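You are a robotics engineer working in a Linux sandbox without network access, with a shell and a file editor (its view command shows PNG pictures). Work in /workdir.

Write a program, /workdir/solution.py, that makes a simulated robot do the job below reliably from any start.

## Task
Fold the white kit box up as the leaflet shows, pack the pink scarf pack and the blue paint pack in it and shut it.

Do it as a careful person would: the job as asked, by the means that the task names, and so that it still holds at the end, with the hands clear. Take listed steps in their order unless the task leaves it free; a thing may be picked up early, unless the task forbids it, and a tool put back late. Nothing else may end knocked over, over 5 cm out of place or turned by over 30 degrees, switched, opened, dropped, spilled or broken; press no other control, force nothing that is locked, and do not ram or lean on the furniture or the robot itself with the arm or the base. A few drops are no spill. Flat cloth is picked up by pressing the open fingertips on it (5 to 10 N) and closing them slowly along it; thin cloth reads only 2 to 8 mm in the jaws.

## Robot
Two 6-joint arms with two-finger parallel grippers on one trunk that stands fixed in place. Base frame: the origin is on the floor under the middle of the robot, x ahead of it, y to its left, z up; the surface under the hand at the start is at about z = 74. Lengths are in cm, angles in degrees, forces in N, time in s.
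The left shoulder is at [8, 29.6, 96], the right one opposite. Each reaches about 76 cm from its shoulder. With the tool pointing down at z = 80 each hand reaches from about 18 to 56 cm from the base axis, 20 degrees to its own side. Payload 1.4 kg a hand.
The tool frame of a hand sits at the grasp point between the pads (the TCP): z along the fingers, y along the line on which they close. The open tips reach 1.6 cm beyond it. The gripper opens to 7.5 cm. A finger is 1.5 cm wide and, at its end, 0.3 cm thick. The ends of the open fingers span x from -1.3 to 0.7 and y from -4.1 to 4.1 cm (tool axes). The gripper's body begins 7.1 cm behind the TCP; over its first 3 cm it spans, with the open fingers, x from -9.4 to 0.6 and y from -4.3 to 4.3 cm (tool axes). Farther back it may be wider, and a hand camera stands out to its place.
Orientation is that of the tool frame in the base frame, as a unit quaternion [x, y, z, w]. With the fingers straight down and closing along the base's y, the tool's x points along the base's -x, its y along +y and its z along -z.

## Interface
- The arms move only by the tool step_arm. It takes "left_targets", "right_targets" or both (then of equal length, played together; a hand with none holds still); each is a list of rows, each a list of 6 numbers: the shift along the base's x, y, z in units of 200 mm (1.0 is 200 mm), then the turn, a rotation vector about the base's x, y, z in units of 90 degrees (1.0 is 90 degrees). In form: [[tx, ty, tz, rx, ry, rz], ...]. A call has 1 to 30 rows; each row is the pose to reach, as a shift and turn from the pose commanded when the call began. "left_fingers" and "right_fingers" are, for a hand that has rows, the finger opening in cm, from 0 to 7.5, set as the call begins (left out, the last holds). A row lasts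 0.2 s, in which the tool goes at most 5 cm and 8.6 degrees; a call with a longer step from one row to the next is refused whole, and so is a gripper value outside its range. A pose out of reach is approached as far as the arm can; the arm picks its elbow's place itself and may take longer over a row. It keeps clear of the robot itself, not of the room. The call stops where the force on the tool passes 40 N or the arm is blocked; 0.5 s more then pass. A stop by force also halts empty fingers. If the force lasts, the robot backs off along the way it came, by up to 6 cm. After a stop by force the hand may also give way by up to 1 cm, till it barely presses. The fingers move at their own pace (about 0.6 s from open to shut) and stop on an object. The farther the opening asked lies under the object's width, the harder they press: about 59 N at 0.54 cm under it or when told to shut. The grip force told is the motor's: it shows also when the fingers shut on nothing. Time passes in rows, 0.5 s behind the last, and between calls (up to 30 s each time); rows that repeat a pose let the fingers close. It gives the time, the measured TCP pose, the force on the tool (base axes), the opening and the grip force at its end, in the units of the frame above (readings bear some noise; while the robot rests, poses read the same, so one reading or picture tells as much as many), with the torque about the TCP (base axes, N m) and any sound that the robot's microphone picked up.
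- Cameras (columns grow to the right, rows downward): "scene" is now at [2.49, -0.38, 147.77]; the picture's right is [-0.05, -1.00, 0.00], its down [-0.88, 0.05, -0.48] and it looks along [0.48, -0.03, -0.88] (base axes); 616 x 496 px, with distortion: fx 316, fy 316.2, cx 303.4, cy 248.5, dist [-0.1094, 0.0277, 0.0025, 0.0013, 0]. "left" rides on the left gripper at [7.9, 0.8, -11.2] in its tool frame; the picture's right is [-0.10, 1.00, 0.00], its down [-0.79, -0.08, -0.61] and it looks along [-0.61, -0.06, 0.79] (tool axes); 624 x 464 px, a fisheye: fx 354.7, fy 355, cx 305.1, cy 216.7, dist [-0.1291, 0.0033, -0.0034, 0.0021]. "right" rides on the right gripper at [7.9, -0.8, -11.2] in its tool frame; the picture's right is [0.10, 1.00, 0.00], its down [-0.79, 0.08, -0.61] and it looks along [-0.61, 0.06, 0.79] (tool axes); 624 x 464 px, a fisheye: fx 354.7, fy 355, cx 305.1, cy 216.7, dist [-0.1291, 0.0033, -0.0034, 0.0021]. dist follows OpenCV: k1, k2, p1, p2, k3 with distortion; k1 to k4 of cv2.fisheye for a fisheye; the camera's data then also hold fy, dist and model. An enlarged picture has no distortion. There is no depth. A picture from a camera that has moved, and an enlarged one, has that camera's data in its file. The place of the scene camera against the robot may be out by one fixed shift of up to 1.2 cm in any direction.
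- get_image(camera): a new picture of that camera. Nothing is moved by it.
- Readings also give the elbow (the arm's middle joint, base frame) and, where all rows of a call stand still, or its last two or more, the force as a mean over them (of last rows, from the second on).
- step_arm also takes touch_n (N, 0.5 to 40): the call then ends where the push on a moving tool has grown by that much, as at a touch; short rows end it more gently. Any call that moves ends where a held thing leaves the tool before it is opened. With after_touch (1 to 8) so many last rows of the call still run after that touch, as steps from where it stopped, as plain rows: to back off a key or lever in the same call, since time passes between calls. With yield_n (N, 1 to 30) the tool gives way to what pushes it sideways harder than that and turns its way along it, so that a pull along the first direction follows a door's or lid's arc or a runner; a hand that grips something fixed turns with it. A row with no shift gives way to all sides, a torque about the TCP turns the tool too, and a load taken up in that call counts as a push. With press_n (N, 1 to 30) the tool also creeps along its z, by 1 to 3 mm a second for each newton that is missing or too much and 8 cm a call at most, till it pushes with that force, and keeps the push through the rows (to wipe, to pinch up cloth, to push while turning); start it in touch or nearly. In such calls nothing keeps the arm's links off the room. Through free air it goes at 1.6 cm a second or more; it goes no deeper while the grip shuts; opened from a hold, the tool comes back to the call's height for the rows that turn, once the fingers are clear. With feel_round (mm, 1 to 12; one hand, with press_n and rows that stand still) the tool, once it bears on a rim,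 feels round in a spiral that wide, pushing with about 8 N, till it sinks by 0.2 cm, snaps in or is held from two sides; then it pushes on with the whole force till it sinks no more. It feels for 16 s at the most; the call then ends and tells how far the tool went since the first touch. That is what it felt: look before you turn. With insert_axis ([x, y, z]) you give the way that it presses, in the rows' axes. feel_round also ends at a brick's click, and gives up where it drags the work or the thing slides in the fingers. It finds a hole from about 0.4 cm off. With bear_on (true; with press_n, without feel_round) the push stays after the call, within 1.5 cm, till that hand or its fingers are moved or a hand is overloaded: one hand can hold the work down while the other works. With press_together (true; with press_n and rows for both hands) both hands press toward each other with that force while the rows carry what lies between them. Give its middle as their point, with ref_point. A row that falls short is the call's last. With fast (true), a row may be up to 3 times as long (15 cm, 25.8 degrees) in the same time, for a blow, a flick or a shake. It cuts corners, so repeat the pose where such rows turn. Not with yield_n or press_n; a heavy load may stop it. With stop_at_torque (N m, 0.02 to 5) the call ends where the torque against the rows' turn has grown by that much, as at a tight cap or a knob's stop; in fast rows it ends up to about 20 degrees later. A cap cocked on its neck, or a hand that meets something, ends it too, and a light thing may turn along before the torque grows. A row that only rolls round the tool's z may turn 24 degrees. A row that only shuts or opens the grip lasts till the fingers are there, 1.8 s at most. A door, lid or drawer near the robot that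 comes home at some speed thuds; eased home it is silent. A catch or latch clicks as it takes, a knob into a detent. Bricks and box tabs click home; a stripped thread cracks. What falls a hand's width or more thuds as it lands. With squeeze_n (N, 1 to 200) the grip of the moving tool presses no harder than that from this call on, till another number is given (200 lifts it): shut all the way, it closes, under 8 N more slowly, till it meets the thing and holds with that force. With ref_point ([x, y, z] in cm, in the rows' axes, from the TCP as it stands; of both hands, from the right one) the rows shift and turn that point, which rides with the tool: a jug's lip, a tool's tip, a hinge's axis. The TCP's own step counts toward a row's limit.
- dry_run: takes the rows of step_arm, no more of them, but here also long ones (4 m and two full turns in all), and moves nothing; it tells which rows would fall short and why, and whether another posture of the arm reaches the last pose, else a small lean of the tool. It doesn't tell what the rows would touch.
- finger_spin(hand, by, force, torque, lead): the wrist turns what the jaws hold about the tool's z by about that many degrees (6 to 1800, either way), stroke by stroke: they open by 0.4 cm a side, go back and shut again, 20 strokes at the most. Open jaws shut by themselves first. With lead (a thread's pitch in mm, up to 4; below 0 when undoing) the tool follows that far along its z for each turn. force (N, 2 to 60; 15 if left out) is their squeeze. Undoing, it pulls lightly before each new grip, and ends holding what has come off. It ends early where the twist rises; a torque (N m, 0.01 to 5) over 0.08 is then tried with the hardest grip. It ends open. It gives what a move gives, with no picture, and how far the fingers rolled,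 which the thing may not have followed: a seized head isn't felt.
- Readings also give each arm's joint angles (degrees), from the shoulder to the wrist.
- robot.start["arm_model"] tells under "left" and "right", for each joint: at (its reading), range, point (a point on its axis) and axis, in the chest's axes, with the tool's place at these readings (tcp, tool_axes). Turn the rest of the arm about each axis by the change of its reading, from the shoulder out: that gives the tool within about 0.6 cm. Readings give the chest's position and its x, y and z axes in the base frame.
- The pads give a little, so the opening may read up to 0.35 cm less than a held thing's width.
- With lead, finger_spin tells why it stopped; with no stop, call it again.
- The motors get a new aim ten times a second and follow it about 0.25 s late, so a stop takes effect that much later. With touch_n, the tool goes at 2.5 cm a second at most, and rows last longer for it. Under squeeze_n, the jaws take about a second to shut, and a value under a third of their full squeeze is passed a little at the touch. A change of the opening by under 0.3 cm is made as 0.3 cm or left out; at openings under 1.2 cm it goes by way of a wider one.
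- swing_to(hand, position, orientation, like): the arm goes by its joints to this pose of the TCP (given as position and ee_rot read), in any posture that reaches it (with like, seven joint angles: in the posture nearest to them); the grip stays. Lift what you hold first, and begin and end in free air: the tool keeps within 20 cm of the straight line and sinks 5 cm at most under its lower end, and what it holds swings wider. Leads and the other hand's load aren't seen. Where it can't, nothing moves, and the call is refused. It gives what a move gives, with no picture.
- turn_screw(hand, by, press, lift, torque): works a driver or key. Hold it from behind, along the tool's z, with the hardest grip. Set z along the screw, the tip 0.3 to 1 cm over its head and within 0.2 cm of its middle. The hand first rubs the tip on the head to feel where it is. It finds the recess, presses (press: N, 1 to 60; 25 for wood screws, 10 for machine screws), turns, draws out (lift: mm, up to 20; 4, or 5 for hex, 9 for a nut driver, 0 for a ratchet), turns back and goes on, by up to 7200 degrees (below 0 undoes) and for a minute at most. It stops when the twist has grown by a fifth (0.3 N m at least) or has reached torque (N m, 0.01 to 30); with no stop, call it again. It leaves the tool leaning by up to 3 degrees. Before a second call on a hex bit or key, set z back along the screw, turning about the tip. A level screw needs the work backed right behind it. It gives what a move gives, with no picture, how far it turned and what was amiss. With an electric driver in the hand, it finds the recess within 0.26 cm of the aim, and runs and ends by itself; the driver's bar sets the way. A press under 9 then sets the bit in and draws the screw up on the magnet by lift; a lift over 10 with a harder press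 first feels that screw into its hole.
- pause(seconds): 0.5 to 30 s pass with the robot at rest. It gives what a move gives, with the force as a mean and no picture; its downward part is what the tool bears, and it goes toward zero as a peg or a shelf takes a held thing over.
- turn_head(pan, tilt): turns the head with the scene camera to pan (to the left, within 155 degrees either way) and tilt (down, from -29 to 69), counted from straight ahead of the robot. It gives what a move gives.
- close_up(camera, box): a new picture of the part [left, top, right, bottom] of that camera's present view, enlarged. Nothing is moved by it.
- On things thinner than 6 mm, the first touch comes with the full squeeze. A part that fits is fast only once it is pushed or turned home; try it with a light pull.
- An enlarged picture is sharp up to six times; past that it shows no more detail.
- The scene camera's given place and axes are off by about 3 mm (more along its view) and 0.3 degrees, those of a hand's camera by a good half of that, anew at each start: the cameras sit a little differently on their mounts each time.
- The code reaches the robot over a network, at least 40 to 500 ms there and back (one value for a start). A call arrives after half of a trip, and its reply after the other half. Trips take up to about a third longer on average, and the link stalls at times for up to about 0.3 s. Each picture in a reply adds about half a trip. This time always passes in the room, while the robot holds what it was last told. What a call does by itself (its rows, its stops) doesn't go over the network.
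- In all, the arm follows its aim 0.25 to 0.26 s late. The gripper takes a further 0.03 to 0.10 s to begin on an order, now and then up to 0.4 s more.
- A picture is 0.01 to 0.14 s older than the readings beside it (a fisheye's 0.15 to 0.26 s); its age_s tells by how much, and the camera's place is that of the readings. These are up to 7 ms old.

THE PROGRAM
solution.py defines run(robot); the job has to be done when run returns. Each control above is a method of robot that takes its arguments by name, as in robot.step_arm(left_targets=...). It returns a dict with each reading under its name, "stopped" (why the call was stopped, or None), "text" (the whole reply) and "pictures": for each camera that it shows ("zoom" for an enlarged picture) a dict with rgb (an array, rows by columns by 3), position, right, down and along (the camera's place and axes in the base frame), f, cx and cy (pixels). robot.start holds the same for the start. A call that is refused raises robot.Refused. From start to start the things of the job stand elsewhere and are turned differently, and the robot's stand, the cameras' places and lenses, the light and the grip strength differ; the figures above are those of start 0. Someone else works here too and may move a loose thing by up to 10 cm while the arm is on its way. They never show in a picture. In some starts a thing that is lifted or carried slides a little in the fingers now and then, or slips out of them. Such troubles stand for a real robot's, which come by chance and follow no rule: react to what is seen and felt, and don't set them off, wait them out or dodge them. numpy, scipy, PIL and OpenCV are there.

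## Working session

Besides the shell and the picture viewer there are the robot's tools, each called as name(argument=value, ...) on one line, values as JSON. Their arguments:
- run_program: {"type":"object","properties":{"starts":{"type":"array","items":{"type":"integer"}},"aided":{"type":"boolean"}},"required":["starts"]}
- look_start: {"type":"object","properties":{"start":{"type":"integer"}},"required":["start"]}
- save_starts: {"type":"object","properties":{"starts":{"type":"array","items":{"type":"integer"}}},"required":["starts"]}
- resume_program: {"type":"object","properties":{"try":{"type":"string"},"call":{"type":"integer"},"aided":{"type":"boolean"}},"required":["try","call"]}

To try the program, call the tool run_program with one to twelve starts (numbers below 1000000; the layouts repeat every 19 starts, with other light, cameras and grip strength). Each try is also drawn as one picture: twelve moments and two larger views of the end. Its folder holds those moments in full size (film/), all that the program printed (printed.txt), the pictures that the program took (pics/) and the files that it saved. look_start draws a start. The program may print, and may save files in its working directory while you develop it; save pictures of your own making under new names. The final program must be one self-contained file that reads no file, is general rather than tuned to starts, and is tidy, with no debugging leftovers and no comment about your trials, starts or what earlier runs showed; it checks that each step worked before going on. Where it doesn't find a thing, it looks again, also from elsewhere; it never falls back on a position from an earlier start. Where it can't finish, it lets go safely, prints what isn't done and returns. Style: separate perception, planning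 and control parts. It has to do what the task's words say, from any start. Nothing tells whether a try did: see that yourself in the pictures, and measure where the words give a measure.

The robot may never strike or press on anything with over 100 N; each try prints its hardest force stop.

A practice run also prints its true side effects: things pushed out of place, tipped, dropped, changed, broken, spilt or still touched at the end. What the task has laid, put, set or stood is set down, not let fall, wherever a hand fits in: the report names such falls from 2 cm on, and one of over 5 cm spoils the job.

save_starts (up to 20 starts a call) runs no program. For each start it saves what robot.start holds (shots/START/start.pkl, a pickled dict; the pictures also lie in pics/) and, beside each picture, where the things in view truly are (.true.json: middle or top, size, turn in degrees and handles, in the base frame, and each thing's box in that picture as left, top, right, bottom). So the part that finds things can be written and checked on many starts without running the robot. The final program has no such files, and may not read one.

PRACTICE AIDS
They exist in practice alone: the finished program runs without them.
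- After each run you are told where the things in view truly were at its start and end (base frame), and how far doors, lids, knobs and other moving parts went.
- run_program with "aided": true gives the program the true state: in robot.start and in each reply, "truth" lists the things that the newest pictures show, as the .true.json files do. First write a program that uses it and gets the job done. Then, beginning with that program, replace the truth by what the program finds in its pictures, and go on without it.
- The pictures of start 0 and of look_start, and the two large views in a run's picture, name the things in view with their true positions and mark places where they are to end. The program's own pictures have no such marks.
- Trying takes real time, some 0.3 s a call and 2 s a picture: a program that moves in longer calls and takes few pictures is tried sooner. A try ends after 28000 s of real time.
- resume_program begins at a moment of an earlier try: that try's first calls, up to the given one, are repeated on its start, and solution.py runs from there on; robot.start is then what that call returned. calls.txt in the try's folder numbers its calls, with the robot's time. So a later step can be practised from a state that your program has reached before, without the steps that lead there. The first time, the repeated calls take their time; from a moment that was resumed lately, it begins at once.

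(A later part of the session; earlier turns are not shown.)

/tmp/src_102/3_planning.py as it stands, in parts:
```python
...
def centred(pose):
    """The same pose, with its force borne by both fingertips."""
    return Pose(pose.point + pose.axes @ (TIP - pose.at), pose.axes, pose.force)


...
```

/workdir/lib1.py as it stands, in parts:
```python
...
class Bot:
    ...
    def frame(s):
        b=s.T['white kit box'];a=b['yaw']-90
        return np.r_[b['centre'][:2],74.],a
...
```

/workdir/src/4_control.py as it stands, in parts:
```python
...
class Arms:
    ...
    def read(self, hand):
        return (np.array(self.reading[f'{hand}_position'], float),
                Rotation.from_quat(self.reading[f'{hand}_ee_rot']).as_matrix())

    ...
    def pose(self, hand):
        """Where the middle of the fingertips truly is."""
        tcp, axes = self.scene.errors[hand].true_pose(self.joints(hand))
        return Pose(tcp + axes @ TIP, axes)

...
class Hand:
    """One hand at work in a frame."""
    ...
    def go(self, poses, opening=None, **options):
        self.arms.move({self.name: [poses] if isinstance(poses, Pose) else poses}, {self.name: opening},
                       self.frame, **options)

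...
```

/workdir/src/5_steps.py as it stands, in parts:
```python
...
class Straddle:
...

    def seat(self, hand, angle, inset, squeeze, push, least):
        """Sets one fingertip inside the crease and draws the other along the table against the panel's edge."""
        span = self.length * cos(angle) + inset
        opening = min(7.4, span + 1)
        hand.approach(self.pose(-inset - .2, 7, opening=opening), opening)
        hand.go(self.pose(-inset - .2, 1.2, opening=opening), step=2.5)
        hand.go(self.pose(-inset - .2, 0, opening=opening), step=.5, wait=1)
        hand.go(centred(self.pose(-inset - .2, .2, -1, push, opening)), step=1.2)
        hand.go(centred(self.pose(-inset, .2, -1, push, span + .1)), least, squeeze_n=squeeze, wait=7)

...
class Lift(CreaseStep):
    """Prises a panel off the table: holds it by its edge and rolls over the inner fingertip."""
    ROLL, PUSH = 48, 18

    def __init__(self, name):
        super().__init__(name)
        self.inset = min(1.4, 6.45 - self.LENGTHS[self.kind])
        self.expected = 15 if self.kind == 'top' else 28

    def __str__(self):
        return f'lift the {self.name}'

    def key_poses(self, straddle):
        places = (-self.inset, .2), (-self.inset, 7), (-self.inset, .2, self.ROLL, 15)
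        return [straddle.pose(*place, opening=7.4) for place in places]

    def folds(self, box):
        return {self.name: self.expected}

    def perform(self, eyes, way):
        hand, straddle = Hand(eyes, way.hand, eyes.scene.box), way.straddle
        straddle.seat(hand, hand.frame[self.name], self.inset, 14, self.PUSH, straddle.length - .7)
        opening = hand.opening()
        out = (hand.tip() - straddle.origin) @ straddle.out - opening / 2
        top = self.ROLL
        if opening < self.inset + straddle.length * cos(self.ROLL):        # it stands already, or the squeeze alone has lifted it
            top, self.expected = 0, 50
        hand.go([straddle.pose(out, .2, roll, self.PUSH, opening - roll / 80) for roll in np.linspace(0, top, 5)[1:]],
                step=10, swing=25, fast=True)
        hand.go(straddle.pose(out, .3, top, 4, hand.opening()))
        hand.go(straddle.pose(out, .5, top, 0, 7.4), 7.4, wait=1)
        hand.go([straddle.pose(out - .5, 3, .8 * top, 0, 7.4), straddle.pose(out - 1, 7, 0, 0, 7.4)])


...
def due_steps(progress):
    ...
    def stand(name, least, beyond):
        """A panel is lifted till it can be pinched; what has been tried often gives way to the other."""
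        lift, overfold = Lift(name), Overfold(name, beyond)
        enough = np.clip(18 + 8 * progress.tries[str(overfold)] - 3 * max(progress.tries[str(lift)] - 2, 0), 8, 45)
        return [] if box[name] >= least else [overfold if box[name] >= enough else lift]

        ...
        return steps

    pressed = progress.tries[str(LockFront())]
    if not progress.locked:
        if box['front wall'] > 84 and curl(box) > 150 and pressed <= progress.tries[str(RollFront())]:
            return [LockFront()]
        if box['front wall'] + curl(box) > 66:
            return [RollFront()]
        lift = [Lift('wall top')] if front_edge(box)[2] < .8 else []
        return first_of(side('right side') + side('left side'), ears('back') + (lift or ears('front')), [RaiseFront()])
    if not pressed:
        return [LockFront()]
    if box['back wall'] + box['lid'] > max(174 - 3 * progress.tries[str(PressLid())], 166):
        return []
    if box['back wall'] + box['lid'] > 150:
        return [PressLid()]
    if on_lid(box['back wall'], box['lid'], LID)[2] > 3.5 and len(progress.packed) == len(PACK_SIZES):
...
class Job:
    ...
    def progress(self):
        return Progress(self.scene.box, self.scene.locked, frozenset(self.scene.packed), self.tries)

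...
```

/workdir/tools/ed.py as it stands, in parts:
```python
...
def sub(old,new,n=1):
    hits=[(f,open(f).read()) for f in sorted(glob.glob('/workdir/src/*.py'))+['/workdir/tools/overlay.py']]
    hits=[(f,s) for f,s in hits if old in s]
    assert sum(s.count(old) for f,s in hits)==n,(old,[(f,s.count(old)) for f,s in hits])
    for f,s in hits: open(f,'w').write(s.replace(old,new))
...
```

```bash
cd /workdir; cat > /tmp/e.py <<'E'
exec(open('tools/ed.py').read())
sub("def seat(self, hand, angle, inset, squeeze, push, least):", "def seat(self, hand, angle, inset, squeeze, push, least, roll=-1):")
sub("hand.go(centred(self.pose(-inset - .2, .2, -1, push, opening)), step=1.2)", "hand.go(centred(self.pose(-inset - .2, .2, roll, push, opening)), step=1.2)")
sub("hand.go(centred(self.pose(-inset, .2, -1, push, span + .1)), least", "hand.go(centred(self.pose(-inset, .2, roll, push, span + .1)), least")
sub("""    ROLL, PUSH = 48, 18

    def __init__(self, name):
        super().__init__(name)
""", """    ROLL, PUSH = 48, 18
    SEATS = (-2.5, -4, -1)        # rolls that bring the outer fingertip down to the table, tried in turn

    def __init__(self, name, tries):
        super().__init__(name)
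        self.seat = self.SEATS[tries[str(self)] % len(self.SEATS)]
""")
sub("""        return {self.name: self.expected}

    def perform(self, eyes, way):
        hand, straddle = Hand(eyes, way.hand, eyes.scene.box), way.straddle
        straddle.seat(hand, hand.frame[self.name], self.inset, 14, self.PUSH, straddle.length - .7)
""", """        return {self.name: self.expected, **({'inner wall': 0} if self.kind == 'top' else {})}

    def perform(self, eyes, way):
        hand, straddle = Hand(eyes, way.hand, eyes.scene.box), way.straddle
        straddle.seat(hand, hand.frame[self.name], self.inset, 8, self.PUSH, straddle.length - 1.5, self.seat)
""")
sub("step=10, swing=25, fast=True)\n        hand.go(straddle.pose(out, .3, top", "step=10, swing=25, fast=True, squeeze_n=14)\n        hand.go(straddle.pose(out, .3, top")
sub("lift, overfold = Lift(name), Overfold", "lift, overfold = Lift(name, progress.tries), Overfold")
sub("[Lift('wall top')]", "[Lift('wall top', progress.tries)]")
E
python3 /tmp/e.py; cat tools/ed.py; grep -n "stop" tools/overlay.py | head; for k in side flap wing; do python3 /tmp/a.py $k 98 | awk '{print $NF}' | tr '\n' ' '; echo; done
```

```text
import glob
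def sub(old,new,n=1):
    hits=[(f,open(f).read()) for f in sorted(glob.glob('/workdir/src/*.py'))+['/workdir/tools/overlay.py']]
    hits=[(f,s) for f,s in hits if old in s]
    assert sum(s.count(old) for f,s in hits)==n,(old,[(f,s.count(old)) for f,s in hits])
    for f,s in hits: open(f,'w').write(s.replace(old,new))
def between(a,b,new):
    hits=[(f,open(f).read()) for f in sorted(glob.glob('/workdir/src/*.py'))+['/workdir/tools/overlay.py']]
    hits=[(f,s) for f,s in hits if a in s];assert len(hits)==1 and hits[0][1].count(a)==1,a
    f,s=hits[0];i=s.index(a);j=s.index(b,i+len(a)) if b else len(s);open(f,'w').write(s[:i]+new+s[j:])
21:    if r.get('stopped'): log(f"   [{DEV['n']}] STOP", r['stopped'][:70])
64:    if CONFIG.get('stop') and CONFIG['stop'] in str(step) or sum(self.tries.values()) > CONFIG.get('steps', 999): raise Trouble('dev stop')
0>4 4>9 9>30 1>18 18>39 0>3 3>10 10>29 0>10 10>14 14>30 0>7 7>25 1>11 11>29 0>9 9>28 1>23 0>8 8>30 1>20 0>6 6>29 1>23 0>8 8>10 10>29 1>5 5>26 0>1 1>6 6>16 0>3 3>12 12>31 0>8 8>30 1>17 17>34 0>7 7>30 1>8 8>29 -0>9 9>30 0>10 10>30 0>7 7>28 0>7 7>30 0>10 10>31 1>13 13>34 0>3 3>9 9>29 1>11 11>30 0>13 13>25 1>13 13>32 0>4 4>5 5>21 0>5 5>23 0>7 7>29 1>11 11>31 0>11 11>32 1>28 0>6 6>24 1>8 8>28 
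0>6 6>29 0>6 6>31 0>13 15>33 odd 0>0 0>3 3>25 0>3 3>6 6>10 0>11 11>35 0>11 11>29 0>4 4>10 10>28 0>20 odd 0>11 11>32 0>0 0>5 5>22 0>12 12>33 0>6 6>30 odd 0>21 0>9 9>21 0>8 8>33 0>0 0>3 3>28 
1>21 21>40 1>10 10>32 0>2 2>22 1>4 4>18 0>1 1>4 4>13 13>32 1>10 13>32 32>32 1>8 8>14 14>32 1>8 8>30 0>22 0>3 3>6 6>24 0>8 8>27 0>5 5>23 0>3 3>12 12>35 1>22 1>8 8>31 1>9 9>25 0>6 6>30 0>10 10>32 0>3 3>4 4>5 0>6 6>15 15>34 5>24 0>3 3>23 0>9 9>32 0>6 6>24 0>7 7>31 0>5 5>30 0>6 6>6 6>25 0>4 4>10 10>31 1>31 0>8 8>32 0>5 5>25 0>5 5>30 1>7 7>28 0>9 9>32 1>9 9>31 31>31 
```

```bash
cd /workdir; grep -n "return f'\|return '" src/5_steps.py | head -20; python3 tools/build.py dev stop="raise the front" tail=100
```

```text
155:        return f'lift the {self.name}'
187:        return f'fold the {self.name} up'
219:        return f'crease the {self.name}'
273:        return f'fold the {self.name} in' if self.top < 130 else f'crease the {self.name}'
361:        return 'raise the front wall'
406:        return 'roll the front wall over'
571:        return f'pack the {self.pack}'
627:        return f'draw the {self.pack} ' + ('nearer' if self.needed is None else 'aside')
782:        return 'raise the lid'
831:        return 'shut the lid'
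896:        return 'press the lid down'
916:        return 'slide the box'
```

run_program(starts=[155,120,145,64,49,41], aided=true)

```text
start 155: the program ran to its end; ended at 804 s after 392 calls; force stops 0; side effects: none; picture: runs/113_start155/film.png
truly, at the start (base frame, cm): white kit box middle [37.0, -15.9, 74.1], turned 117.0 degrees; pink scarf pack middle [47.4, 8.2, 75.0], turned -151.0 degrees; white kit box inside top [36.9, -16.0, 74.3], turned 117.0 degrees; blue paint pack middle [64.7, 6.3, 74.9], turned -66.0 degrees; white kit box back wall middle [27.5, -20.8, 74.1], turned to -0.0 degrees (shut 90.0, open 0.0); white kit box right back ear middle [22.4, -10.9, 74.1], turned to 0.0 degrees (shut 90.0, open 0.0); white kit box right side middle [31.9, -6.0, 74.1], turned to 0.0 degrees (shut 90.0, open 0.0); white kit box lid middle [18.4, -25.5, 74.1], turned to 0.0 degrees (shut 90.0, open 0.0); white kit box left back ear middle [32.7, -30.8, 74.1], turned to 0.0 degrees (shut 90.0, open 0.0); white kit box right lid wing middle [13.5, -16.6, 74.1], turned to 0.0 degrees (shut 90.0, open 0.0); white kit box left side middle [42.2, -25.9, 74.1], turned to 0.0 degrees (shut 90.0, open 0.0); white kit box front wall middle [46.5, -11.0, 74.1], turned to -0.0 degrees (shut 90.0, open 0.0); white kit box right front ear middle [41.4, -1.0, 74.1], turned to -0.0 degrees (shut 90.0, open 0.0); white kit box left lid wing middle [22.8, -34.7, 74.1], turned to 0.0 degrees (shut 90.0, open 0.0); white kit box wall top middle [49.1, -9.7, 74.1], turned to -0.0 degrees (shut 90.0, open 0.0); white kit box left front ear middle [51.7, -20.9, 74.1], turned to -0.0 degrees (shut 90.0, open 0.0)
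truly, at the end (base frame, cm): white kit box middle [32.0, -17.6, 74.1], turned 135.0 degrees; pink scarf pack middle [47.4, 8.2, 75.0], turned -151.0 degrees; white kit box inside top [31.9, -17.7, 74.3], turned 135.0 degrees; blue paint pack middle [64.7, 6.3, 74.9], turned -66.0 degrees; white kit box left back ear middle [30.7, -27.4, 76.9], turned to 87.2 degrees (shut 90.0, open 0.0); white kit box left lid wing middle [24.3, -39.8, 74.2], turned to 1.0 degrees (shut 90.0, open 0.0); kit box leaflet middle [46.4, -44.2, 87.3], turned -140.0 degrees; white kit box lid middle [17.3, -32.4, 74.2], turned to -0.0 degrees (shut 90.0, open 0.0); white kit box back wall middle [24.5, -25.2, 74.2], turned to 0.0 degrees (shut 90.0, open 0.0); white kit box left side middle [38.3, -23.8, 76.7], turned to 86.3 degrees (shut 90.0, open 0.0); white kit box right back ear middle [22.2, -19.0, 76.9], turned to 87.0 degrees (shut 90.0, open 0.0); white kit box lid flap middle [10.4, -39.3, 74.2], turned to 0.1 degrees (shut 90.0, open 0.0); white kit box right lid wing middle [9.8, -25.5, 74.2], turned to 0.3 degrees (shut 90.0, open 0.0); white kit box left front ear middle [41.8, -16.1, 76.9], turned to 88.1 degrees (shut 90.0, open 0.0); white kit box right side middle [25.8, -11.3, 76.7], turned to 85.7 degrees (shut 90.0, open 0.0); white kit box right front ear middle [33.6, -7.6, 76.9], turned to 84.2 degrees (shut 90.0, open 0.0)
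truly, parts that move: white kit box back wall turns from 90 (shut) to 0 (open) degrees: -0 at the start, -4.5 to 2.7 on the way, 0 at the end; white kit box right back ear turns from 90 (shut) to 0 (open) degrees: 0 at the start, -22.1 to 147.6 on the way, 87 at the end; white kit box right side turns from 90 (shut) to 0 (open) degrees: 0 at the start, 0 to 144.2 on the way, 85.7 at the end; white kit box lid turns from 90 (shut) to 0 (open) degrees: 0 at the start, -0.9 to 3.4 on the way, -0 at the end; white kit box left back ear turns from 90 (shut) to 0 (open) degrees: 0 at the start, -22.1 to 147.9 on the way, 87.2 at the end; white kit box right lid wing turns from 90 (shut) to 0 (open) degrees: 0 at the start, -0.4 to 0.3 on the way, 0.3 at the end; white kit box left side turns from 90 (shut) to 0 (open) degrees: 0 at the start, 0 to 144.1 on the way, 86.3 at the end; white kit box front wall turns from 90 (shut) to 0 (open) degrees: -0 at the start, -10.6 to 1.3 on the way, 0.9 at the end
t wall's tabs home, pack the pink scarf pack, pack the blue paint pack, lift the flap, fold the flap

start 120: the program ran to its end; ended at 775 s after 425 calls; force stops 0; side effects: none; picture: runs/113_start120/film.png
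truly, at the start (base frame, cm): white kit box middle [32.1, -19.9, 74.1], turned 111.0 degrees; pink scarf pack middle [49.9, 10.9, 75.0], turned 33.0 degrees; white kit box inside top [31.9, -20.0, 74.3], turned 111.0 degrees; blue paint pack middle [59.4, 4.5, 74.9], turned 163.0 degrees; white kit box left side middle [36.1, -30.4, 74.1], turned to -0.0 degrees (shut 90.0, open 0.0); white kit box back wall middle [22.0, -23.7, 74.1], turned to -0.0 degrees (shut 90.0, open 0.0); white kit box left back ear middle [26.1, -34.2, 74.1], turned to 0.0 degrees (shut 90.0, open 0.0); white kit box front wall middle [42.1, -16.1, 74.1], turned to -0.0 degrees (shut 90.0, open 0.0); white kit box left front ear middle [46.1, -26.6, 74.1], turned to -0.0 degrees (shut 90.0, open 0.0); white kit box right side middle [28.1, -9.4, 74.1], turned to 0.0 degrees (shut 90.0, open 0.0); white kit box right back ear middle [18.1, -13.3, 74.1], turned to 0.0 degrees (shut 90.0, open 0.0); white kit box lid middle [12.5, -27.4, 74.1], turned to -0.0 degrees (shut 90.0, open 0.0); white kit box wall top middle [44.8, -15.1, 74.1], turned to -0.0 degrees (shut 90.0, open 0.0); white kit box left lid wing middle [15.8, -37.0, 74.1], turned to 0.0 degrees (shut 90.0, open 0.0); white kit box inner wall middle [47.5, -14.1, 74.1], turned to -0.0 degrees (shut 90.0, open 0.0); white kit box right front ear middle [38.1, -5.6, 74.1], turned to -0.0 degrees (shut 90.0, open 0.0)
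truly, at the end (base frame, cm): white kit box middle [30.0, -13.7, 74.2], turned 147.0 degrees; pink scarf pack middle [49.9, 10.9, 75.0], turned 33.0 degrees; white kit box inside top [30.0, -13.9, 74.3], turned 147.0 degrees; blue paint pack middle [59.4, 4.5, 74.9], turned 163.0 degrees; white kit box left lid wing middle [26.8, -37.0, 74.2], turned to 1.0 degrees (shut 90.0, open 0.0); white kit box left back ear middle [30.6, -23.7, 76.9], turned to 86.7 degrees (shut 90.0, open 0.0); white kit box lid middle [18.5, -31.2, 74.1], turned to 0.1 degrees (shut 90.0, open 0.0); kit box leaflet middle [46.7, -49.0, 87.3], turned -144.0 degrees; white kit box lid flap middle [13.1, -39.3, 74.2], turned to 0.0 degrees (shut 90.0, open 0.0); white kit box back wall middle [24.1, -22.7, 74.2], turned to -0.1 degrees (shut 90.0, open 0.0); white kit box left side middle [37.4, -18.6, 76.7], turned to 86.4 degrees (shut 90.0, open 0.0); white kit box right back ear middle [20.7, -17.0, 76.9], turned to 88.2 degrees (shut 90.0, open 0.0); white kit box right lid wing middle [9.8, -25.8, 74.2], turned to 0.1 degrees (shut 90.0, open 0.0); white kit box right side middle [22.7, -8.8, 76.7], turned to 85.9 degrees (shut 90.0, open 0.0); white kit box left front ear middle [39.3, -10.4, 76.9], turned to 88.6 degrees (shut 90.0, open 0.0); white kit box right front ear middle [29.5, -3.8, 76.9], turned to 86.1 degrees (shut 90.0, open 0.0)
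truly, parts that move: white kit box left side turns from 90 (shut) to 0 (open) degrees: -0 at the start, -0 to 144.8 on the way, 86.4 at the end; white kit box back wall turns from 90 (shut) to 0 (open) degrees: -0 at the start, -9.3 to 3.2 on the way, -0.1 at the end; white kit box left back ear turns from 90 (shut) to 0 (open) degrees: 0 at the start, -23.7 to 146.8 on the way, 86.7 at the end; white kit box front wall turns from 90 (shut) to 0 (open) degrees: -0 at the start, -12.3 to 2.2 on the way, 0.8 at the end; white kit box left front ear turns from 90 (shut) to 0 (open) degrees: -0 at the start, -23.8 to 149.4 on the way, 88.6 at the end; white kit box right side turns from 90 (shut) to 0 (open) degrees: 0 at the start, 0 to 141.8 on the way, 85.9 at the end; white kit box right back ear turns from 90 (shut) to 0 (open) degrees: 0 at the start, -18 to 148.8 on the way, 88.2 at the end; white kit box lid turns from 90 (shut) to 0 (open) degrees: -0 at the start, -1.5 to 7.1 on the way, 0.1 at the end
t wall's tabs home, pack the pink scarf pack, pack the blue paint pack, lift the flap, fold the flap

start 145: the program ran to its end; ended at 777 s after 375 calls; force stops 0; side effects: none; picture: runs/113_start145/film.png
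truly, at the start (base frame, cm): white kit box middle [34.9, -14.7, 74.1], turned 145.0 degrees; pink scarf pack middle [44.5, 11.6, 75.0], turned -174.0 degrees; white kit box inside top [34.8, -14.8, 74.3], turned 145.0 degrees; blue paint pack middle [68.9, 2.8, 74.9], turned -53.0 degrees; white kit box back wall middle [28.7, -23.4, 74.1], turned to -0.0 degrees (shut 90.0, open 0.0); white kit box right side middle [25.8, -8.2, 74.1], turned to 0.0 degrees (shut 90.0, open 0.0); white kit box right back ear middle [19.6, -16.9, 74.1], turned to 0.0 degrees (shut 90.0, open 0.0); white kit box front wall middle [41.1, -5.9, 74.1], turned to -0.0 degrees (shut 90.0, open 0.0); white kit box left side middle [44.1, -21.1, 74.1], turned to 0.0 degrees (shut 90.0, open 0.0); white kit box left back ear middle [37.9, -29.8, 74.1], turned to 0.0 degrees (shut 90.0, open 0.0); white kit box right front ear middle [32.0, 0.6, 74.1], turned to -0.0 degrees (shut 90.0, open 0.0); white kit box lid middle [22.8, -31.7, 74.1], turned to 0.0 degrees (shut 90.0, open 0.0); white kit box wall top middle [42.8, -3.5, 74.1], turned to -0.0 degrees (shut 90.0, open 0.0); white kit box right lid wing middle [14.3, -26.1, 74.1], turned to 0.0 degrees (shut 90.0, open 0.0); white kit box inner wall middle [44.4, -1.2, 74.1], turned to -0.0 degrees (shut 90.0, open 0.0); white kit box left front ear middle [50.3, -12.3, 74.1], turned to -0.0 degrees (shut 90.0, open 0.0)
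truly, at the end (base frame, cm): white kit box middle [30.8, -11.5, 74.2], turned 133.0 degrees; pink scarf pack middle [44.5, 11.6, 75.0], turned -174.0 degrees; white kit box inside top [30.6, -11.6, 74.3], turned 133.0 degrees; blue paint pack middle [68.9, 2.8, 74.9], turned -53.0 degrees; white kit box left lid wing middle [22.2, -33.5, 74.2], turned to 0.3 degrees (shut 90.0, open 0.0); white kit box left back ear middle [29.1, -21.3, 76.9], turned to 88.0 degrees (shut 90.0, open 0.0); white kit box lid middle [15.5, -25.8, 74.1], turned to 0.1 degrees (shut 90.0, open 0.0); white kit box left side middle [36.8, -18.0, 76.7], turned to 86.3 degrees (shut 90.0, open 0.0); white kit box back wall middle [22.9, -18.9, 74.2], turned to -0.2 degrees (shut 90.0, open 0.0); white kit box right back ear middle [21.0, -12.6, 76.8], turned to 88.7 degrees (shut 90.0, open 0.0); kit box leaflet middle [58.4, -31.4, 87.3], turned -129.0 degrees; white kit box right lid wing middle [8.3, -18.6, 74.2], turned to 0.2 degrees (shut 90.0, open 0.0); white kit box left front ear middle [40.5, -10.4, 76.9], turned to 88.9 degrees (shut 90.0, open 0.0); white kit box right side middle [24.8, -5.1, 76.7], turned to 87.9 degrees (shut 90.0, open 0.0); white kit box right front ear middle [32.6, -1.9, 76.8], turned to 88.3 degrees (shut 90.0, open 0.0); white kit box front wall middle [38.6, -4.2, 74.2], turned to 0.6 degrees (shut 90.0, open 0.0)
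truly, parts that move: white kit box back wall turns from 90 (shut) to 0 (open) degrees: -0 at the start, -10.2 to 2 on the way, -0.2 at the end; white kit box right side turns from 90 (shut) to 0 (open) degrees: 0 at the start, 0 to 146.7 on the way, 87.9 at the end; white kit box right back ear turns from 90 (shut) to 0 (open) degrees: 0 at the start, -27.9 to 149.5 on the way, 88.7 at the end; white kit box front wall turns from 90 (shut) to 0 (open) degrees: -0 at the start, -5.5 to 2.4 on the way, 0.6 at the end; white kit box left side turns from 90 (shut) to 0 (open) degrees: 0 at the start, 0 to 146 on the way, 86.3 at the end; white kit box left back ear turns from 90 (shut) to 0 (open) degrees: 0 at the start, -27.3 to 149 on the way, 88 at the end; white kit box right front ear turns from 90 (shut) to 0 (open) degrees: -0 at the start, -27.9 to 149.1 on the way, 88.3 at the end; white kit box lid turns from 90 (shut) to 0 (open) degrees: 0 at the start, -0.3 to 7.8 on the way, 0.1 at the end
t wall's tabs home, pack the pink scarf pack, pack the blue paint pack, lift the flap, fold the flap

start 64: the program ran to its end; ended at 844 s after 380 calls; force stops 0; side effects: none; picture: runs/113_start64/film.png
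truly, at the start (base frame, cm): white kit box middle [36.0, -9.8, 74.1], turned 112.0 degrees; pink scarf pack middle [51.8, 14.3, 75.0], turned 13.0 degrees; white kit box inside top [35.9, -9.9, 74.3], turned 112.0 degrees; blue paint pack middle [72.9, 7.3, 74.9], turned -24.0 degrees; white kit box left side middle [40.3, -20.2, 74.1], turned to -0.0 degrees (shut 90.0, open 0.0); white kit box left back ear middle [30.4, -24.2, 74.1], turned to 0.0 degrees (shut 90.0, open 0.0); white kit box back wall middle [26.1, -13.9, 74.1], turned to -0.0 degrees (shut 90.0, open 0.0); white kit box left front ear middle [50.2, -16.2, 74.1], turned to -0.0 degrees (shut 90.0, open 0.0); white kit box front wall middle [46.0, -5.8, 74.1], turned to -0.0 degrees (shut 90.0, open 0.0); kit box leaflet middle [60.0, -30.3, 87.3], turned -129.0 degrees; white kit box left lid wing middle [20.2, -27.3, 74.1], turned to 0.0 degrees (shut 90.0, open 0.0); white kit box wall top middle [48.6, -4.7, 74.1], turned to -0.0 degrees (shut 90.0, open 0.0); white kit box lid middle [16.6, -17.7, 74.1], turned to 0.0 degrees (shut 90.0, open 0.0); white kit box right side middle [31.8, 0.6, 74.1], turned to 0.0 degrees (shut 90.0, open 0.0); white kit box inner wall middle [51.3, -3.6, 74.1], turned to -0.0 degrees (shut 90.0, open 0.0); white kit box right back ear middle [21.9, -3.5, 74.1], turned to 0.0 degrees (shut 90.0, open 0.0)
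truly, at the end (base frame, cm): white kit box middle [32.0, -9.0, 74.2], turned 152.0 degrees; pink scarf pack middle [51.8, 14.3, 75.0], turned 13.0 degrees; white kit box inside top [31.9, -9.2, 74.3], turned 152.0 degrees; blue paint pack middle [72.9, 7.3, 74.9], turned -24.0 degrees; white kit box left lid wing middle [31.1, -32.6, 74.2], turned to 0.3 degrees (shut 90.0, open 0.0); white kit box lid flap middle [17.7, -36.2, 74.2], turned to 0.0 degrees (shut 90.0, open 0.0); white kit box lid middle [22.2, -27.6, 74.1], turned to 0.1 degrees (shut 90.0, open 0.0); white kit box left back ear middle [33.6, -18.9, 76.9], turned to 86.9 degrees (shut 90.0, open 0.0); white kit box back wall middle [27.0, -18.5, 74.2], turned to -0.1 degrees (shut 90.0, open 0.0); white kit box right lid wing middle [13.1, -23.1, 74.2], turned to 0.2 degrees (shut 90.0, open 0.0); white kit box right back ear middle [23.0, -13.3, 76.9], turned to 88.2 degrees (shut 90.0, open 0.0); white kit box left side middle [39.8, -13.1, 76.7], turned to 86.0 degrees (shut 90.0, open 0.0); kit box leaflet middle [60.0, -30.3, 87.3], turned -129.0 degrees; white kit box right side middle [24.2, -4.9, 76.7], turned to 86.6 degrees (shut 90.0, open 0.0); white kit box inner wall middle [39.6, 5.5, 74.8], turned to -0.6 degrees (shut 90.0, open 0.0); white kit box right front ear middle [30.4, 0.7, 76.9], turned to 88.5 degrees (shut 90.0, open 0.0)
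truly, parts that move: white kit box left side turns from 90 (shut) to 0 (open) degrees: -0 at the start, -0 to 144.1 on the way, 86 at the end; white kit box left back ear turns from 90 (shut) to 0 (open) degrees: 0 at the start, -21.9 to 147.2 on the way, 86.9 at the end; white kit box back wall turns from 90 (shut) to 0 (open) degrees: -0 at the start, -9.2 to 2.6 on the way, -0.1 at the end; white kit box left front ear turns from 90 (shut) to 0 (open) degrees: -0 at the start, -21.9 to 150 on the way, 89 at the end; white kit box front wall turns from 90 (shut) to 0 (open) degrees: -0 at the start, -10.2 to 2.2 on the way, 0.6 at the end; white kit box left lid wing turns from 90 (shut) to 0 (open) degrees: 0 at the start, 0 to 0.3 on the way, 0.3 at the end; white kit box wall top turns from 90 (shut) to 0 (open) degrees: -0 at the start, -0.3 to 10 on the way, 10 at the end; white kit box lid turns from 90 (shut) to 0 (open) degrees: 0 at the start, -0.1 to 7.1 on the way, 0.1 at the end
t wall's tabs home, pack the pink scarf pack, pack the blue paint pack, lift the flap, fold the flap

start 49: the program ran to its end; ended at 741 s after 398 calls; force stops 0; side effects: none; picture: runs/113_start49/film.png
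truly, at the start (base frame, cm): white kit box middle [34.6, -14.5, 74.1], turned 130.0 degrees; pink scarf pack middle [57.3, 13.0, 75.0], turned 72.0 degrees; white kit box inside top [34.4, -14.7, 74.3], turned 130.0 degrees; blue paint pack middle [62.9, -2.5, 74.9], turned -33.0 degrees; white kit box back wall middle [26.3, -21.4, 74.1], turned to -0.0 degrees (shut 90.0, open 0.0); kit box leaflet middle [45.9, -38.6, 87.3], turned -142.0 degrees; white kit box left back ear middle [33.5, -30.0, 74.1], turned to 0.0 degrees (shut 90.0, open 0.0); white kit box left side middle [41.7, -23.2, 74.1], turned to 0.0 degrees (shut 90.0, open 0.0); white kit box lid middle [18.5, -27.9, 74.1], turned to 0.0 degrees (shut 90.0, open 0.0); white kit box left lid wing middle [24.7, -35.9, 74.1], turned to 0.0 degrees (shut 90.0, open 0.0); white kit box right back ear middle [19.2, -12.8, 74.1], turned to 0.0 degrees (shut 90.0, open 0.0); white kit box right side middle [27.4, -5.9, 74.1], turned to 0.0 degrees (shut 90.0, open 0.0); white kit box front wall middle [42.8, -7.7, 74.1], turned to -0.0 degrees (shut 90.0, open 0.0); white kit box left front ear middle [50.0, -16.3, 74.1], turned to -0.0 degrees (shut 90.0, open 0.0); white kit box right lid wing middle [11.7, -20.3, 74.1], turned to 0.0 degrees (shut 90.0, open 0.0); white kit box wall top middle [45.0, -5.8, 74.1], turned to -0.0 degrees (shut 90.0, open 0.0)
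truly, at the end (base frame, cm): white kit box middle [30.7, -8.4, 74.2], turned 148.0 degrees; pink scarf pack middle [57.3, 13.0, 75.0], turned 72.0 degrees; white kit box inside top [30.6, -8.5, 74.3], turned 148.0 degrees; blue paint pack middle [62.9, -2.5, 74.9], turned -33.0 degrees; kit box leaflet middle [45.9, -38.6, 87.3], turned -142.0 degrees; white kit box left lid wing middle [27.9, -31.8, 74.2], turned to 1.0 degrees (shut 90.0, open 0.0); white kit box lid flap middle [14.3, -34.3, 74.2], turned to 0.1 degrees (shut 90.0, open 0.0); white kit box lid middle [19.5, -26.1, 74.1], turned to 0.5 degrees (shut 90.0, open 0.0); white kit box left back ear middle [31.5, -18.3, 76.9], turned to 88.2 degrees (shut 90.0, open 0.0); white kit box back wall middle [24.9, -17.5, 74.2], turned to -0.7 degrees (shut 90.0, open 0.0); white kit box left side middle [38.1, -13.1, 76.7], turned to 86.2 degrees (shut 90.0, open 0.0); white kit box right lid wing middle [10.7, -20.9, 74.2], turned to 0.2 degrees (shut 90.0, open 0.0); white kit box right back ear middle [21.4, -11.9, 76.9], turned to 87.2 degrees (shut 90.0, open 0.0); white kit box inner wall middle [39.4, 5.4, 75.2], turned to 14.6 degrees (shut 90.0, open 0.0); white kit box right side middle [23.3, -3.7, 76.7], turned to 86.5 degrees (shut 90.0, open 0.0); white kit box left front ear middle [39.9, -4.9, 76.9], turned to 88.7 degrees (shut 90.0, open 0.0)
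truly, parts that move: white kit box back wall turns from 90 (shut) to 0 (open) degrees: -0 at the start, -6.9 to 2.7 on the way, -0.7 at the end; white kit box left back ear turns from 90 (shut) to 0 (open) degrees: 0 at the start, -22.1 to 149.8 on the way, 88.2 at the end; white kit box left side turns from 90 (shut) to 0 (open) degrees: 0 at the start, 0 to 144.1 on the way, 86.2 at the end; white kit box lid turns from 90 (shut) to 0 (open) degrees: 0 at the start, -0.6 to 5.3 on the way, 0.5 at the end; white kit box left lid wing turns from 90 (shut) to 0 (open) degrees: 0 at the start, 0 to 1.4 on the way, 1 at the end; white kit box right back ear turns from 90 (shut) to 0 (open) degrees: 0 at the start, -19.7 to 148.1 on the way, 87.2 at the end; white kit box right side turns from 90 (shut) to 0 (open) degrees: 0 at the start, 0 to 142.3 on the way, 86.5 at the end; white kit box front wall turns from 90 (shut) to 0 (open) degrees: -0 at the start, -10.6 to 1.6 on the way, 0.9 at the end
t wall's tabs home, pack the pink scarf pack, pack the blue paint pack, lift the flap, fold the flap

start 41: the program ran to its end; ended at 770 s after 422 calls; force stops 0; side effects: none; picture: runs/113_start41/film.png
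truly, at the start (base frame, cm): white kit box middle [37.0, -15.9, 74.1], turned 117.0 degrees; pink scarf pack middle [47.4, 8.2, 75.0], turned -151.0 degrees; white kit box inside top [36.9, -16.0, 74.3], turned 117.0 degrees; blue paint pack middle [64.7, 6.3, 74.9], turned -66.0 degrees; white kit box back wall middle [27.5, -20.8, 74.1], turned to -0.0 degrees (shut 90.0, open 0.0); white kit box left side middle [42.2, -25.9, 74.1], turned to 0.0 degrees (shut 90.0, open 0.0); white kit box left back ear middle [32.7, -30.8, 74.1], turned to 0.0 degrees (shut 90.0, open 0.0); white kit box right side middle [31.9, -6.0, 74.1], turned to 0.0 degrees (shut 90.0, open 0.0); white kit box front wall middle [46.5, -11.0, 74.1], turned to -0.0 degrees (shut 90.0, open 0.0); white kit box right back ear middle [22.4, -10.9, 74.1], turned to 0.0 degrees (shut 90.0, open 0.0); white kit box wall top middle [49.1, -9.7, 74.1], turned to -0.0 degrees (shut 90.0, open 0.0); white kit box left front ear middle [51.7, -20.9, 74.1], turned to -0.0 degrees (shut 90.0, open 0.0); white kit box lid middle [18.4, -25.5, 74.1], turned to 0.0 degrees (shut 90.0, open 0.0); white kit box right front ear middle [41.4, -1.0, 74.1], turned to -0.0 degrees (shut 90.0, open 0.0); white kit box inner wall middle [51.6, -8.4, 74.1], turned to -0.0 degrees (shut 90.0, open 0.0); white kit box left lid wing middle [22.8, -34.7, 74.1], turned to 0.0 degrees (shut 90.0, open 0.0)
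truly, at the end (base frame, cm): white kit box middle [30.8, -14.2, 74.2], turned 146.0 degrees; pink scarf pack middle [53.0, 14.4, 75.0], turned -151.0 degrees; white kit box inside top [30.7, -14.3, 74.3], turned 146.0 degrees; blue paint pack middle [64.7, 6.3, 74.9], turned -66.0 degrees; kit box leaflet middle [46.4, -44.2, 87.3], turned -140.0 degrees; white kit box left lid wing middle [27.2, -37.5, 74.2], turned to 0.3 degrees (shut 90.0, open 0.0); white kit box left back ear middle [31.3, -24.2, 76.9], turned to 86.9 degrees (shut 90.0, open 0.0); white kit box lid middle [19.0, -31.5, 74.1], turned to 0.0 degrees (shut 90.0, open 0.0); white kit box lid flap middle [13.5, -39.5, 74.2], turned to 0.1 degrees (shut 90.0, open 0.0); white kit box back wall middle [24.8, -23.1, 74.2], turned to -0.1 degrees (shut 90.0, open 0.0); white kit box left side middle [38.1, -19.2, 76.7], turned to 86.2 degrees (shut 90.0, open 0.0); white kit box right back ear middle [21.4, -17.3, 76.9], turned to 88.8 degrees (shut 90.0, open 0.0); white kit box right lid wing middle [10.4, -26.0, 74.2], turned to 1.1 degrees (shut 90.0, open 0.0); white kit box left front ear middle [40.1, -11.0, 76.9], turned to 88.6 degrees (shut 90.0, open 0.0); white kit box right side middle [23.5, -9.2, 76.7], turned to 85.1 degrees (shut 90.0, open 0.0); white kit box right front ear middle [30.4, -4.3, 76.9], turned to 88.2 degrees (shut 90.0, open 0.0)
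truly, parts that move: white kit box back wall turns from 90 (shut) to 0 (open) degrees: -0 at the start, -6.1 to 3.7 on the way, -0.1 at the end; white kit box left side turns from 90 (shut) to 0 (open) degrees: 0 at the start, 0 to 144.4 on the way, 86.2 at the end; white kit box left back ear turns from 90 (shut) to 0 (open) degrees: 0 at the start, -22.8 to 148 on the way, 86.9 at the end; white kit box right side turns from 90 (shut) to 0 (open) degrees: 0 at the start, 0 to 142.5 on the way, 85.1 at the end; white kit box front wall turns from 90 (shut) to 0 (open) degrees: -0 at the start, -9.5 to 1.5 on the way, 0.9 at the end; white kit box right back ear turns from 90 (shut) to 0 (open) degrees: 0 at the start, -17.6 to 149.9 on the way, 88.8 at the end; white kit box wall top turns from 90 (shut) to 0 (open) degrees: -0 at the start, -0.3 to 41 on the way, 17.2 at the end; white kit box left front ear turns from 90 (shut) to 0 (open) degrees: -0 at the start, -22.8 to 149.4 on the way, 88.6 at the end
t wall's tabs home, pack the pink scarf pack, pack the blue paint pack, lift the flap, fold the flap
```

```bash
cd /workdir; python3 /tmp/a.py "wall top" 113;  for k in side; do python3 /tmp/a.py $k 113 | awk '{print $NF}' | tr '\n' ' '; echo; done
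```

```text
113_120 280 r e11 f-1 p5  far38 rel  -4 in 12.0 -0.1 out 18.7 -0.4 w 6.7>4.0 zin  0.1     0>13
113_145 219 r e12 f1  p0  far43 rel  18 in 11.9 -0.4 out 18.3 -0.7 w 6.4>5.1 zin -0.3     -0>14
113_155 276 r e9  f1  p5  far45 rel   2 in 11.7 -0.2 out 18.5 -0.6 w 6.8>4.9 zin  1.2 BLK 0>18
113_41  239 r e9  f1  p5  far44 rel  -0 in 11.4 -0.2 out 18.0 -0.5 w 6.6>5.2 zin  0.0     -0>17
113_49  290 l e12 f1  p25 far53 rel  73 in 12.3 -0.1 out 18.3 -0.4 w 6.0>4.2 zin -0.0     -0>5
113_49  303 l e12 f1  p20 far53 rel  73 in 12.7 -0.1 out 18.2 -0.4 w 5.5>5.0 zin  0.0     5>6
113_64  271 r e9  f1  p5  far48 rel  -9 in 12.5 -0.2 out 19.3 -0.5 w 6.8>5.4 zin -0.1     -0>5
113_64  284 r e9  f1  p0  far48 rel  -9 in 13.3 -0.3 out 19.1 -0.6 w 5.8>4.5 zin -0.2     5>10
0>1 1>12 12>32 1>19 21>42 0>6 6>28 1>23 0>2 2>16 16>35 1>23 0>11 11>31 1>12 12>32 0>3 3>13 13>34 1>20 0>6 6>28 0>4 4>21 
```

```bash
cd /workdir; cat tools/dev.py | head -70; ls runs/108_start145/pics | tail -14; python3 tools/lg.py 108_start145 | tail -12 | cut -c1-260; cat /tmp/jolt.py
```

```text
import glob,json,pickle,time,sys,os
from PIL import Image
for f in sorted(glob.glob('/workdir/src/[0-9]_*.py')): exec(compile(open(f).read(),f,'exec'))
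np.set_printoptions(precision=2,suppress=True,linewidth=200)
def load(png):
    p=json.load(open(png[:-4]+'.json'));p['rgb']=np.array(Image.open(png).convert('RGB'));return p
def truth_of(k):
    T={}
    for f in glob.glob(f'/workdir/shots/{k}/pics/*.true.json'):
        t=json.load(open(f));t=t if isinstance(t,list) else t['things']
        T.update({x['name']:x for x in t})
    return T
def draw(view,box,scale=1):
    im=cv2.resize(view.picture['rgb'],None,fx=scale,fy=scale,interpolation=cv2.INTER_CUBIC);e=Edges(view,box)
    for p,a,x in zip(e.pixels,e.agreement(),e.expected() if len(e.points) else []):
        if x or abs(a)>.3: cv2.circle(im,tuple(int(v) for v in (p+.5)*scale),1,(0,200,0) if a>.3 else (255,0,0),-1)
    return im
def poly(im,view,P,col=(255,255,0),scale=1): cv2.polylines(im,[np.int32((view.project(P)+.5)*scale)],True,col,1)
def sheet(ims,cols,out='/tmp/m.png',scale=1):
    h=max(i.shape[0] for i in ims);w=max(i.shape[1] for i in ims);S=np.zeros((h*-(-len(ims)//cols),w*cols,3),np.uint8)
    for k,i in enumerate(ims): S[k//cols*h:k//cols*h+i.shape[0],k%cols*w:k%cols*w+i.shape[1]]=i
    Image.fromarray(cv2.resize(S,None,fx=scale,fy=scale,interpolation=cv2.INTER_AREA)).save(out)
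def short(n): return ''.join(w[0] for w in n.split()).upper()
def looks_of(run):
    run='/workdir/runs/'+run;L=pickle.load(open(run+'/looks.pkl','rb'))
    if not os.path.exists(run+'/hash.pkl'):
        pickle.dump({int(np.array(Image.open(f).convert('RGB')).sum()):f for f in glob.glob(run+'/pics/*zoom.png')},open(run+'/hash.pkl','wb'))
    H=pickle.load(open(run+'/hash.pkl','rb'))
    for l in L: l['png']=H.get(l['hashes'][-1]);l['run']=run[14:]
    return [l for l in L if l['png']]
def view_of(l):
    v=View(load(l['png']),l['arms'],l['white']);v.shift(l['correction'],v.position);return v
def true_box(l): return Box(*l['after'][:3],{n:l['true'][n]['now'] if n in l['true'] else l['after'][3][n] for n in NAMES[1:]})
def scene_of(run,n):
    d=pickle.load(open(f'/workdir/runs/{run}/states.pkl','rb'))[n];s=Scene()
    s.box=Box(*d['box']);s.table=d['table'];s.leaflet=d['leaflet'] and Leaflet(*d['leaflet']);s.locked=d['locked']
    s.packs={n:Pack(n,*v) for n,v in d['packs'].items()};s.packed={n:Pack(n,*v) for n,v in d['packed'].items()}
    for h in SIGN: vars(s.errors[h]).update(d['errors'][h])
    return s
931_zoom.json
931_zoom.png
932_scene.json
932_scene.png
933_zoom.json
933_zoom.png
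935_scene.json
935_scene.png
936_zoom.json
936_zoom.png
938_scene.json
938_scene.png
939_zoom.json
939_zoom.png
721 lift R wing R e17 c2 f1 p0 => @(50 -5 44) RW=32
734 R wing up R e21 c0 f1 p0 => RW=69
749 crease R wing R e17 c0 f1 p0 => RW=91 !! JOLT box (7 2 5)
771 slide box R e27 c5 to=(52.0 -4.0 31.8) grip=(-4.0 8.6 2.9) w=3.5 !! the box has been moved =>
781 slide box L e18 c0 to=(50.0 -6.0 32.6) grip=(0.0 8.6 2.9) w=3.5 => @(50 -6 33)
794 lift L wing R e18 c0 f-1 p0 => LW=13/9
807 lift L wing R e18 c0 f-1 p0 !STOP[815] the held thing left the tool; t => LW=25/31 !! JOLT box (-3 7 3)
823 L wing up R e22 c0 f-1 p0 !! the box has been moved => LW=25/31
833 lift L wing R e18 c0 f-1 p0 =>
846 L wing up R e22 c0 f-1 p0 => LW=70
861 crease L wing R e18 c0 f-1 p0 => LW=91 !! JOLT box (4 -6 -1)
883 slide box R e30 c3 to=(40.0 -10.0 65.7) grip=(0.0 8.6 2.9) w=3.5 !! the box has been moved !! the box was lost from sight. Not done: raise the lid, shut the lid.
_plan = Job.plan
RNG = np.random.default_rng(int(time.time()) % 1000)
def plan(self, steps):
    s = self.scene; DEV['k'] = DEV.get('k', RNG.integers(4)) + 1
    d = RNG.uniform(2, 10) * heading(RNG.uniform(0, 360)); a = RNG.uniform(-12, 12)
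    if steps[0].pack and steps[0].pack not in DEV:
        DEV[steps[0].pack] = 1; p = s.packs[steps[0].pack]; old = dict(s.packs)
        s.packs[p.name] = Pack(p.name, p.x + d[0], p.y + d[1], p.yaw + a, p.floor)
        try:
            r = _plan(self, steps); log('   PRINT JOLT pack', fmt(d[:2], 0)); return r
        except Trouble: s.packs = old
    elif DEV['k'] % 4 == 0:
        old = s.box; s.box = old.at(old.x + d[0], old.y + d[1], old.yaw + a)
        try:
            r = _plan(self, steps); log('   PRINT JOLT box', fmt([*d[:2], a], 0)); return r
        except Trouble: s.box = old
    return _plan(self, steps)
Job.plan = plan
```

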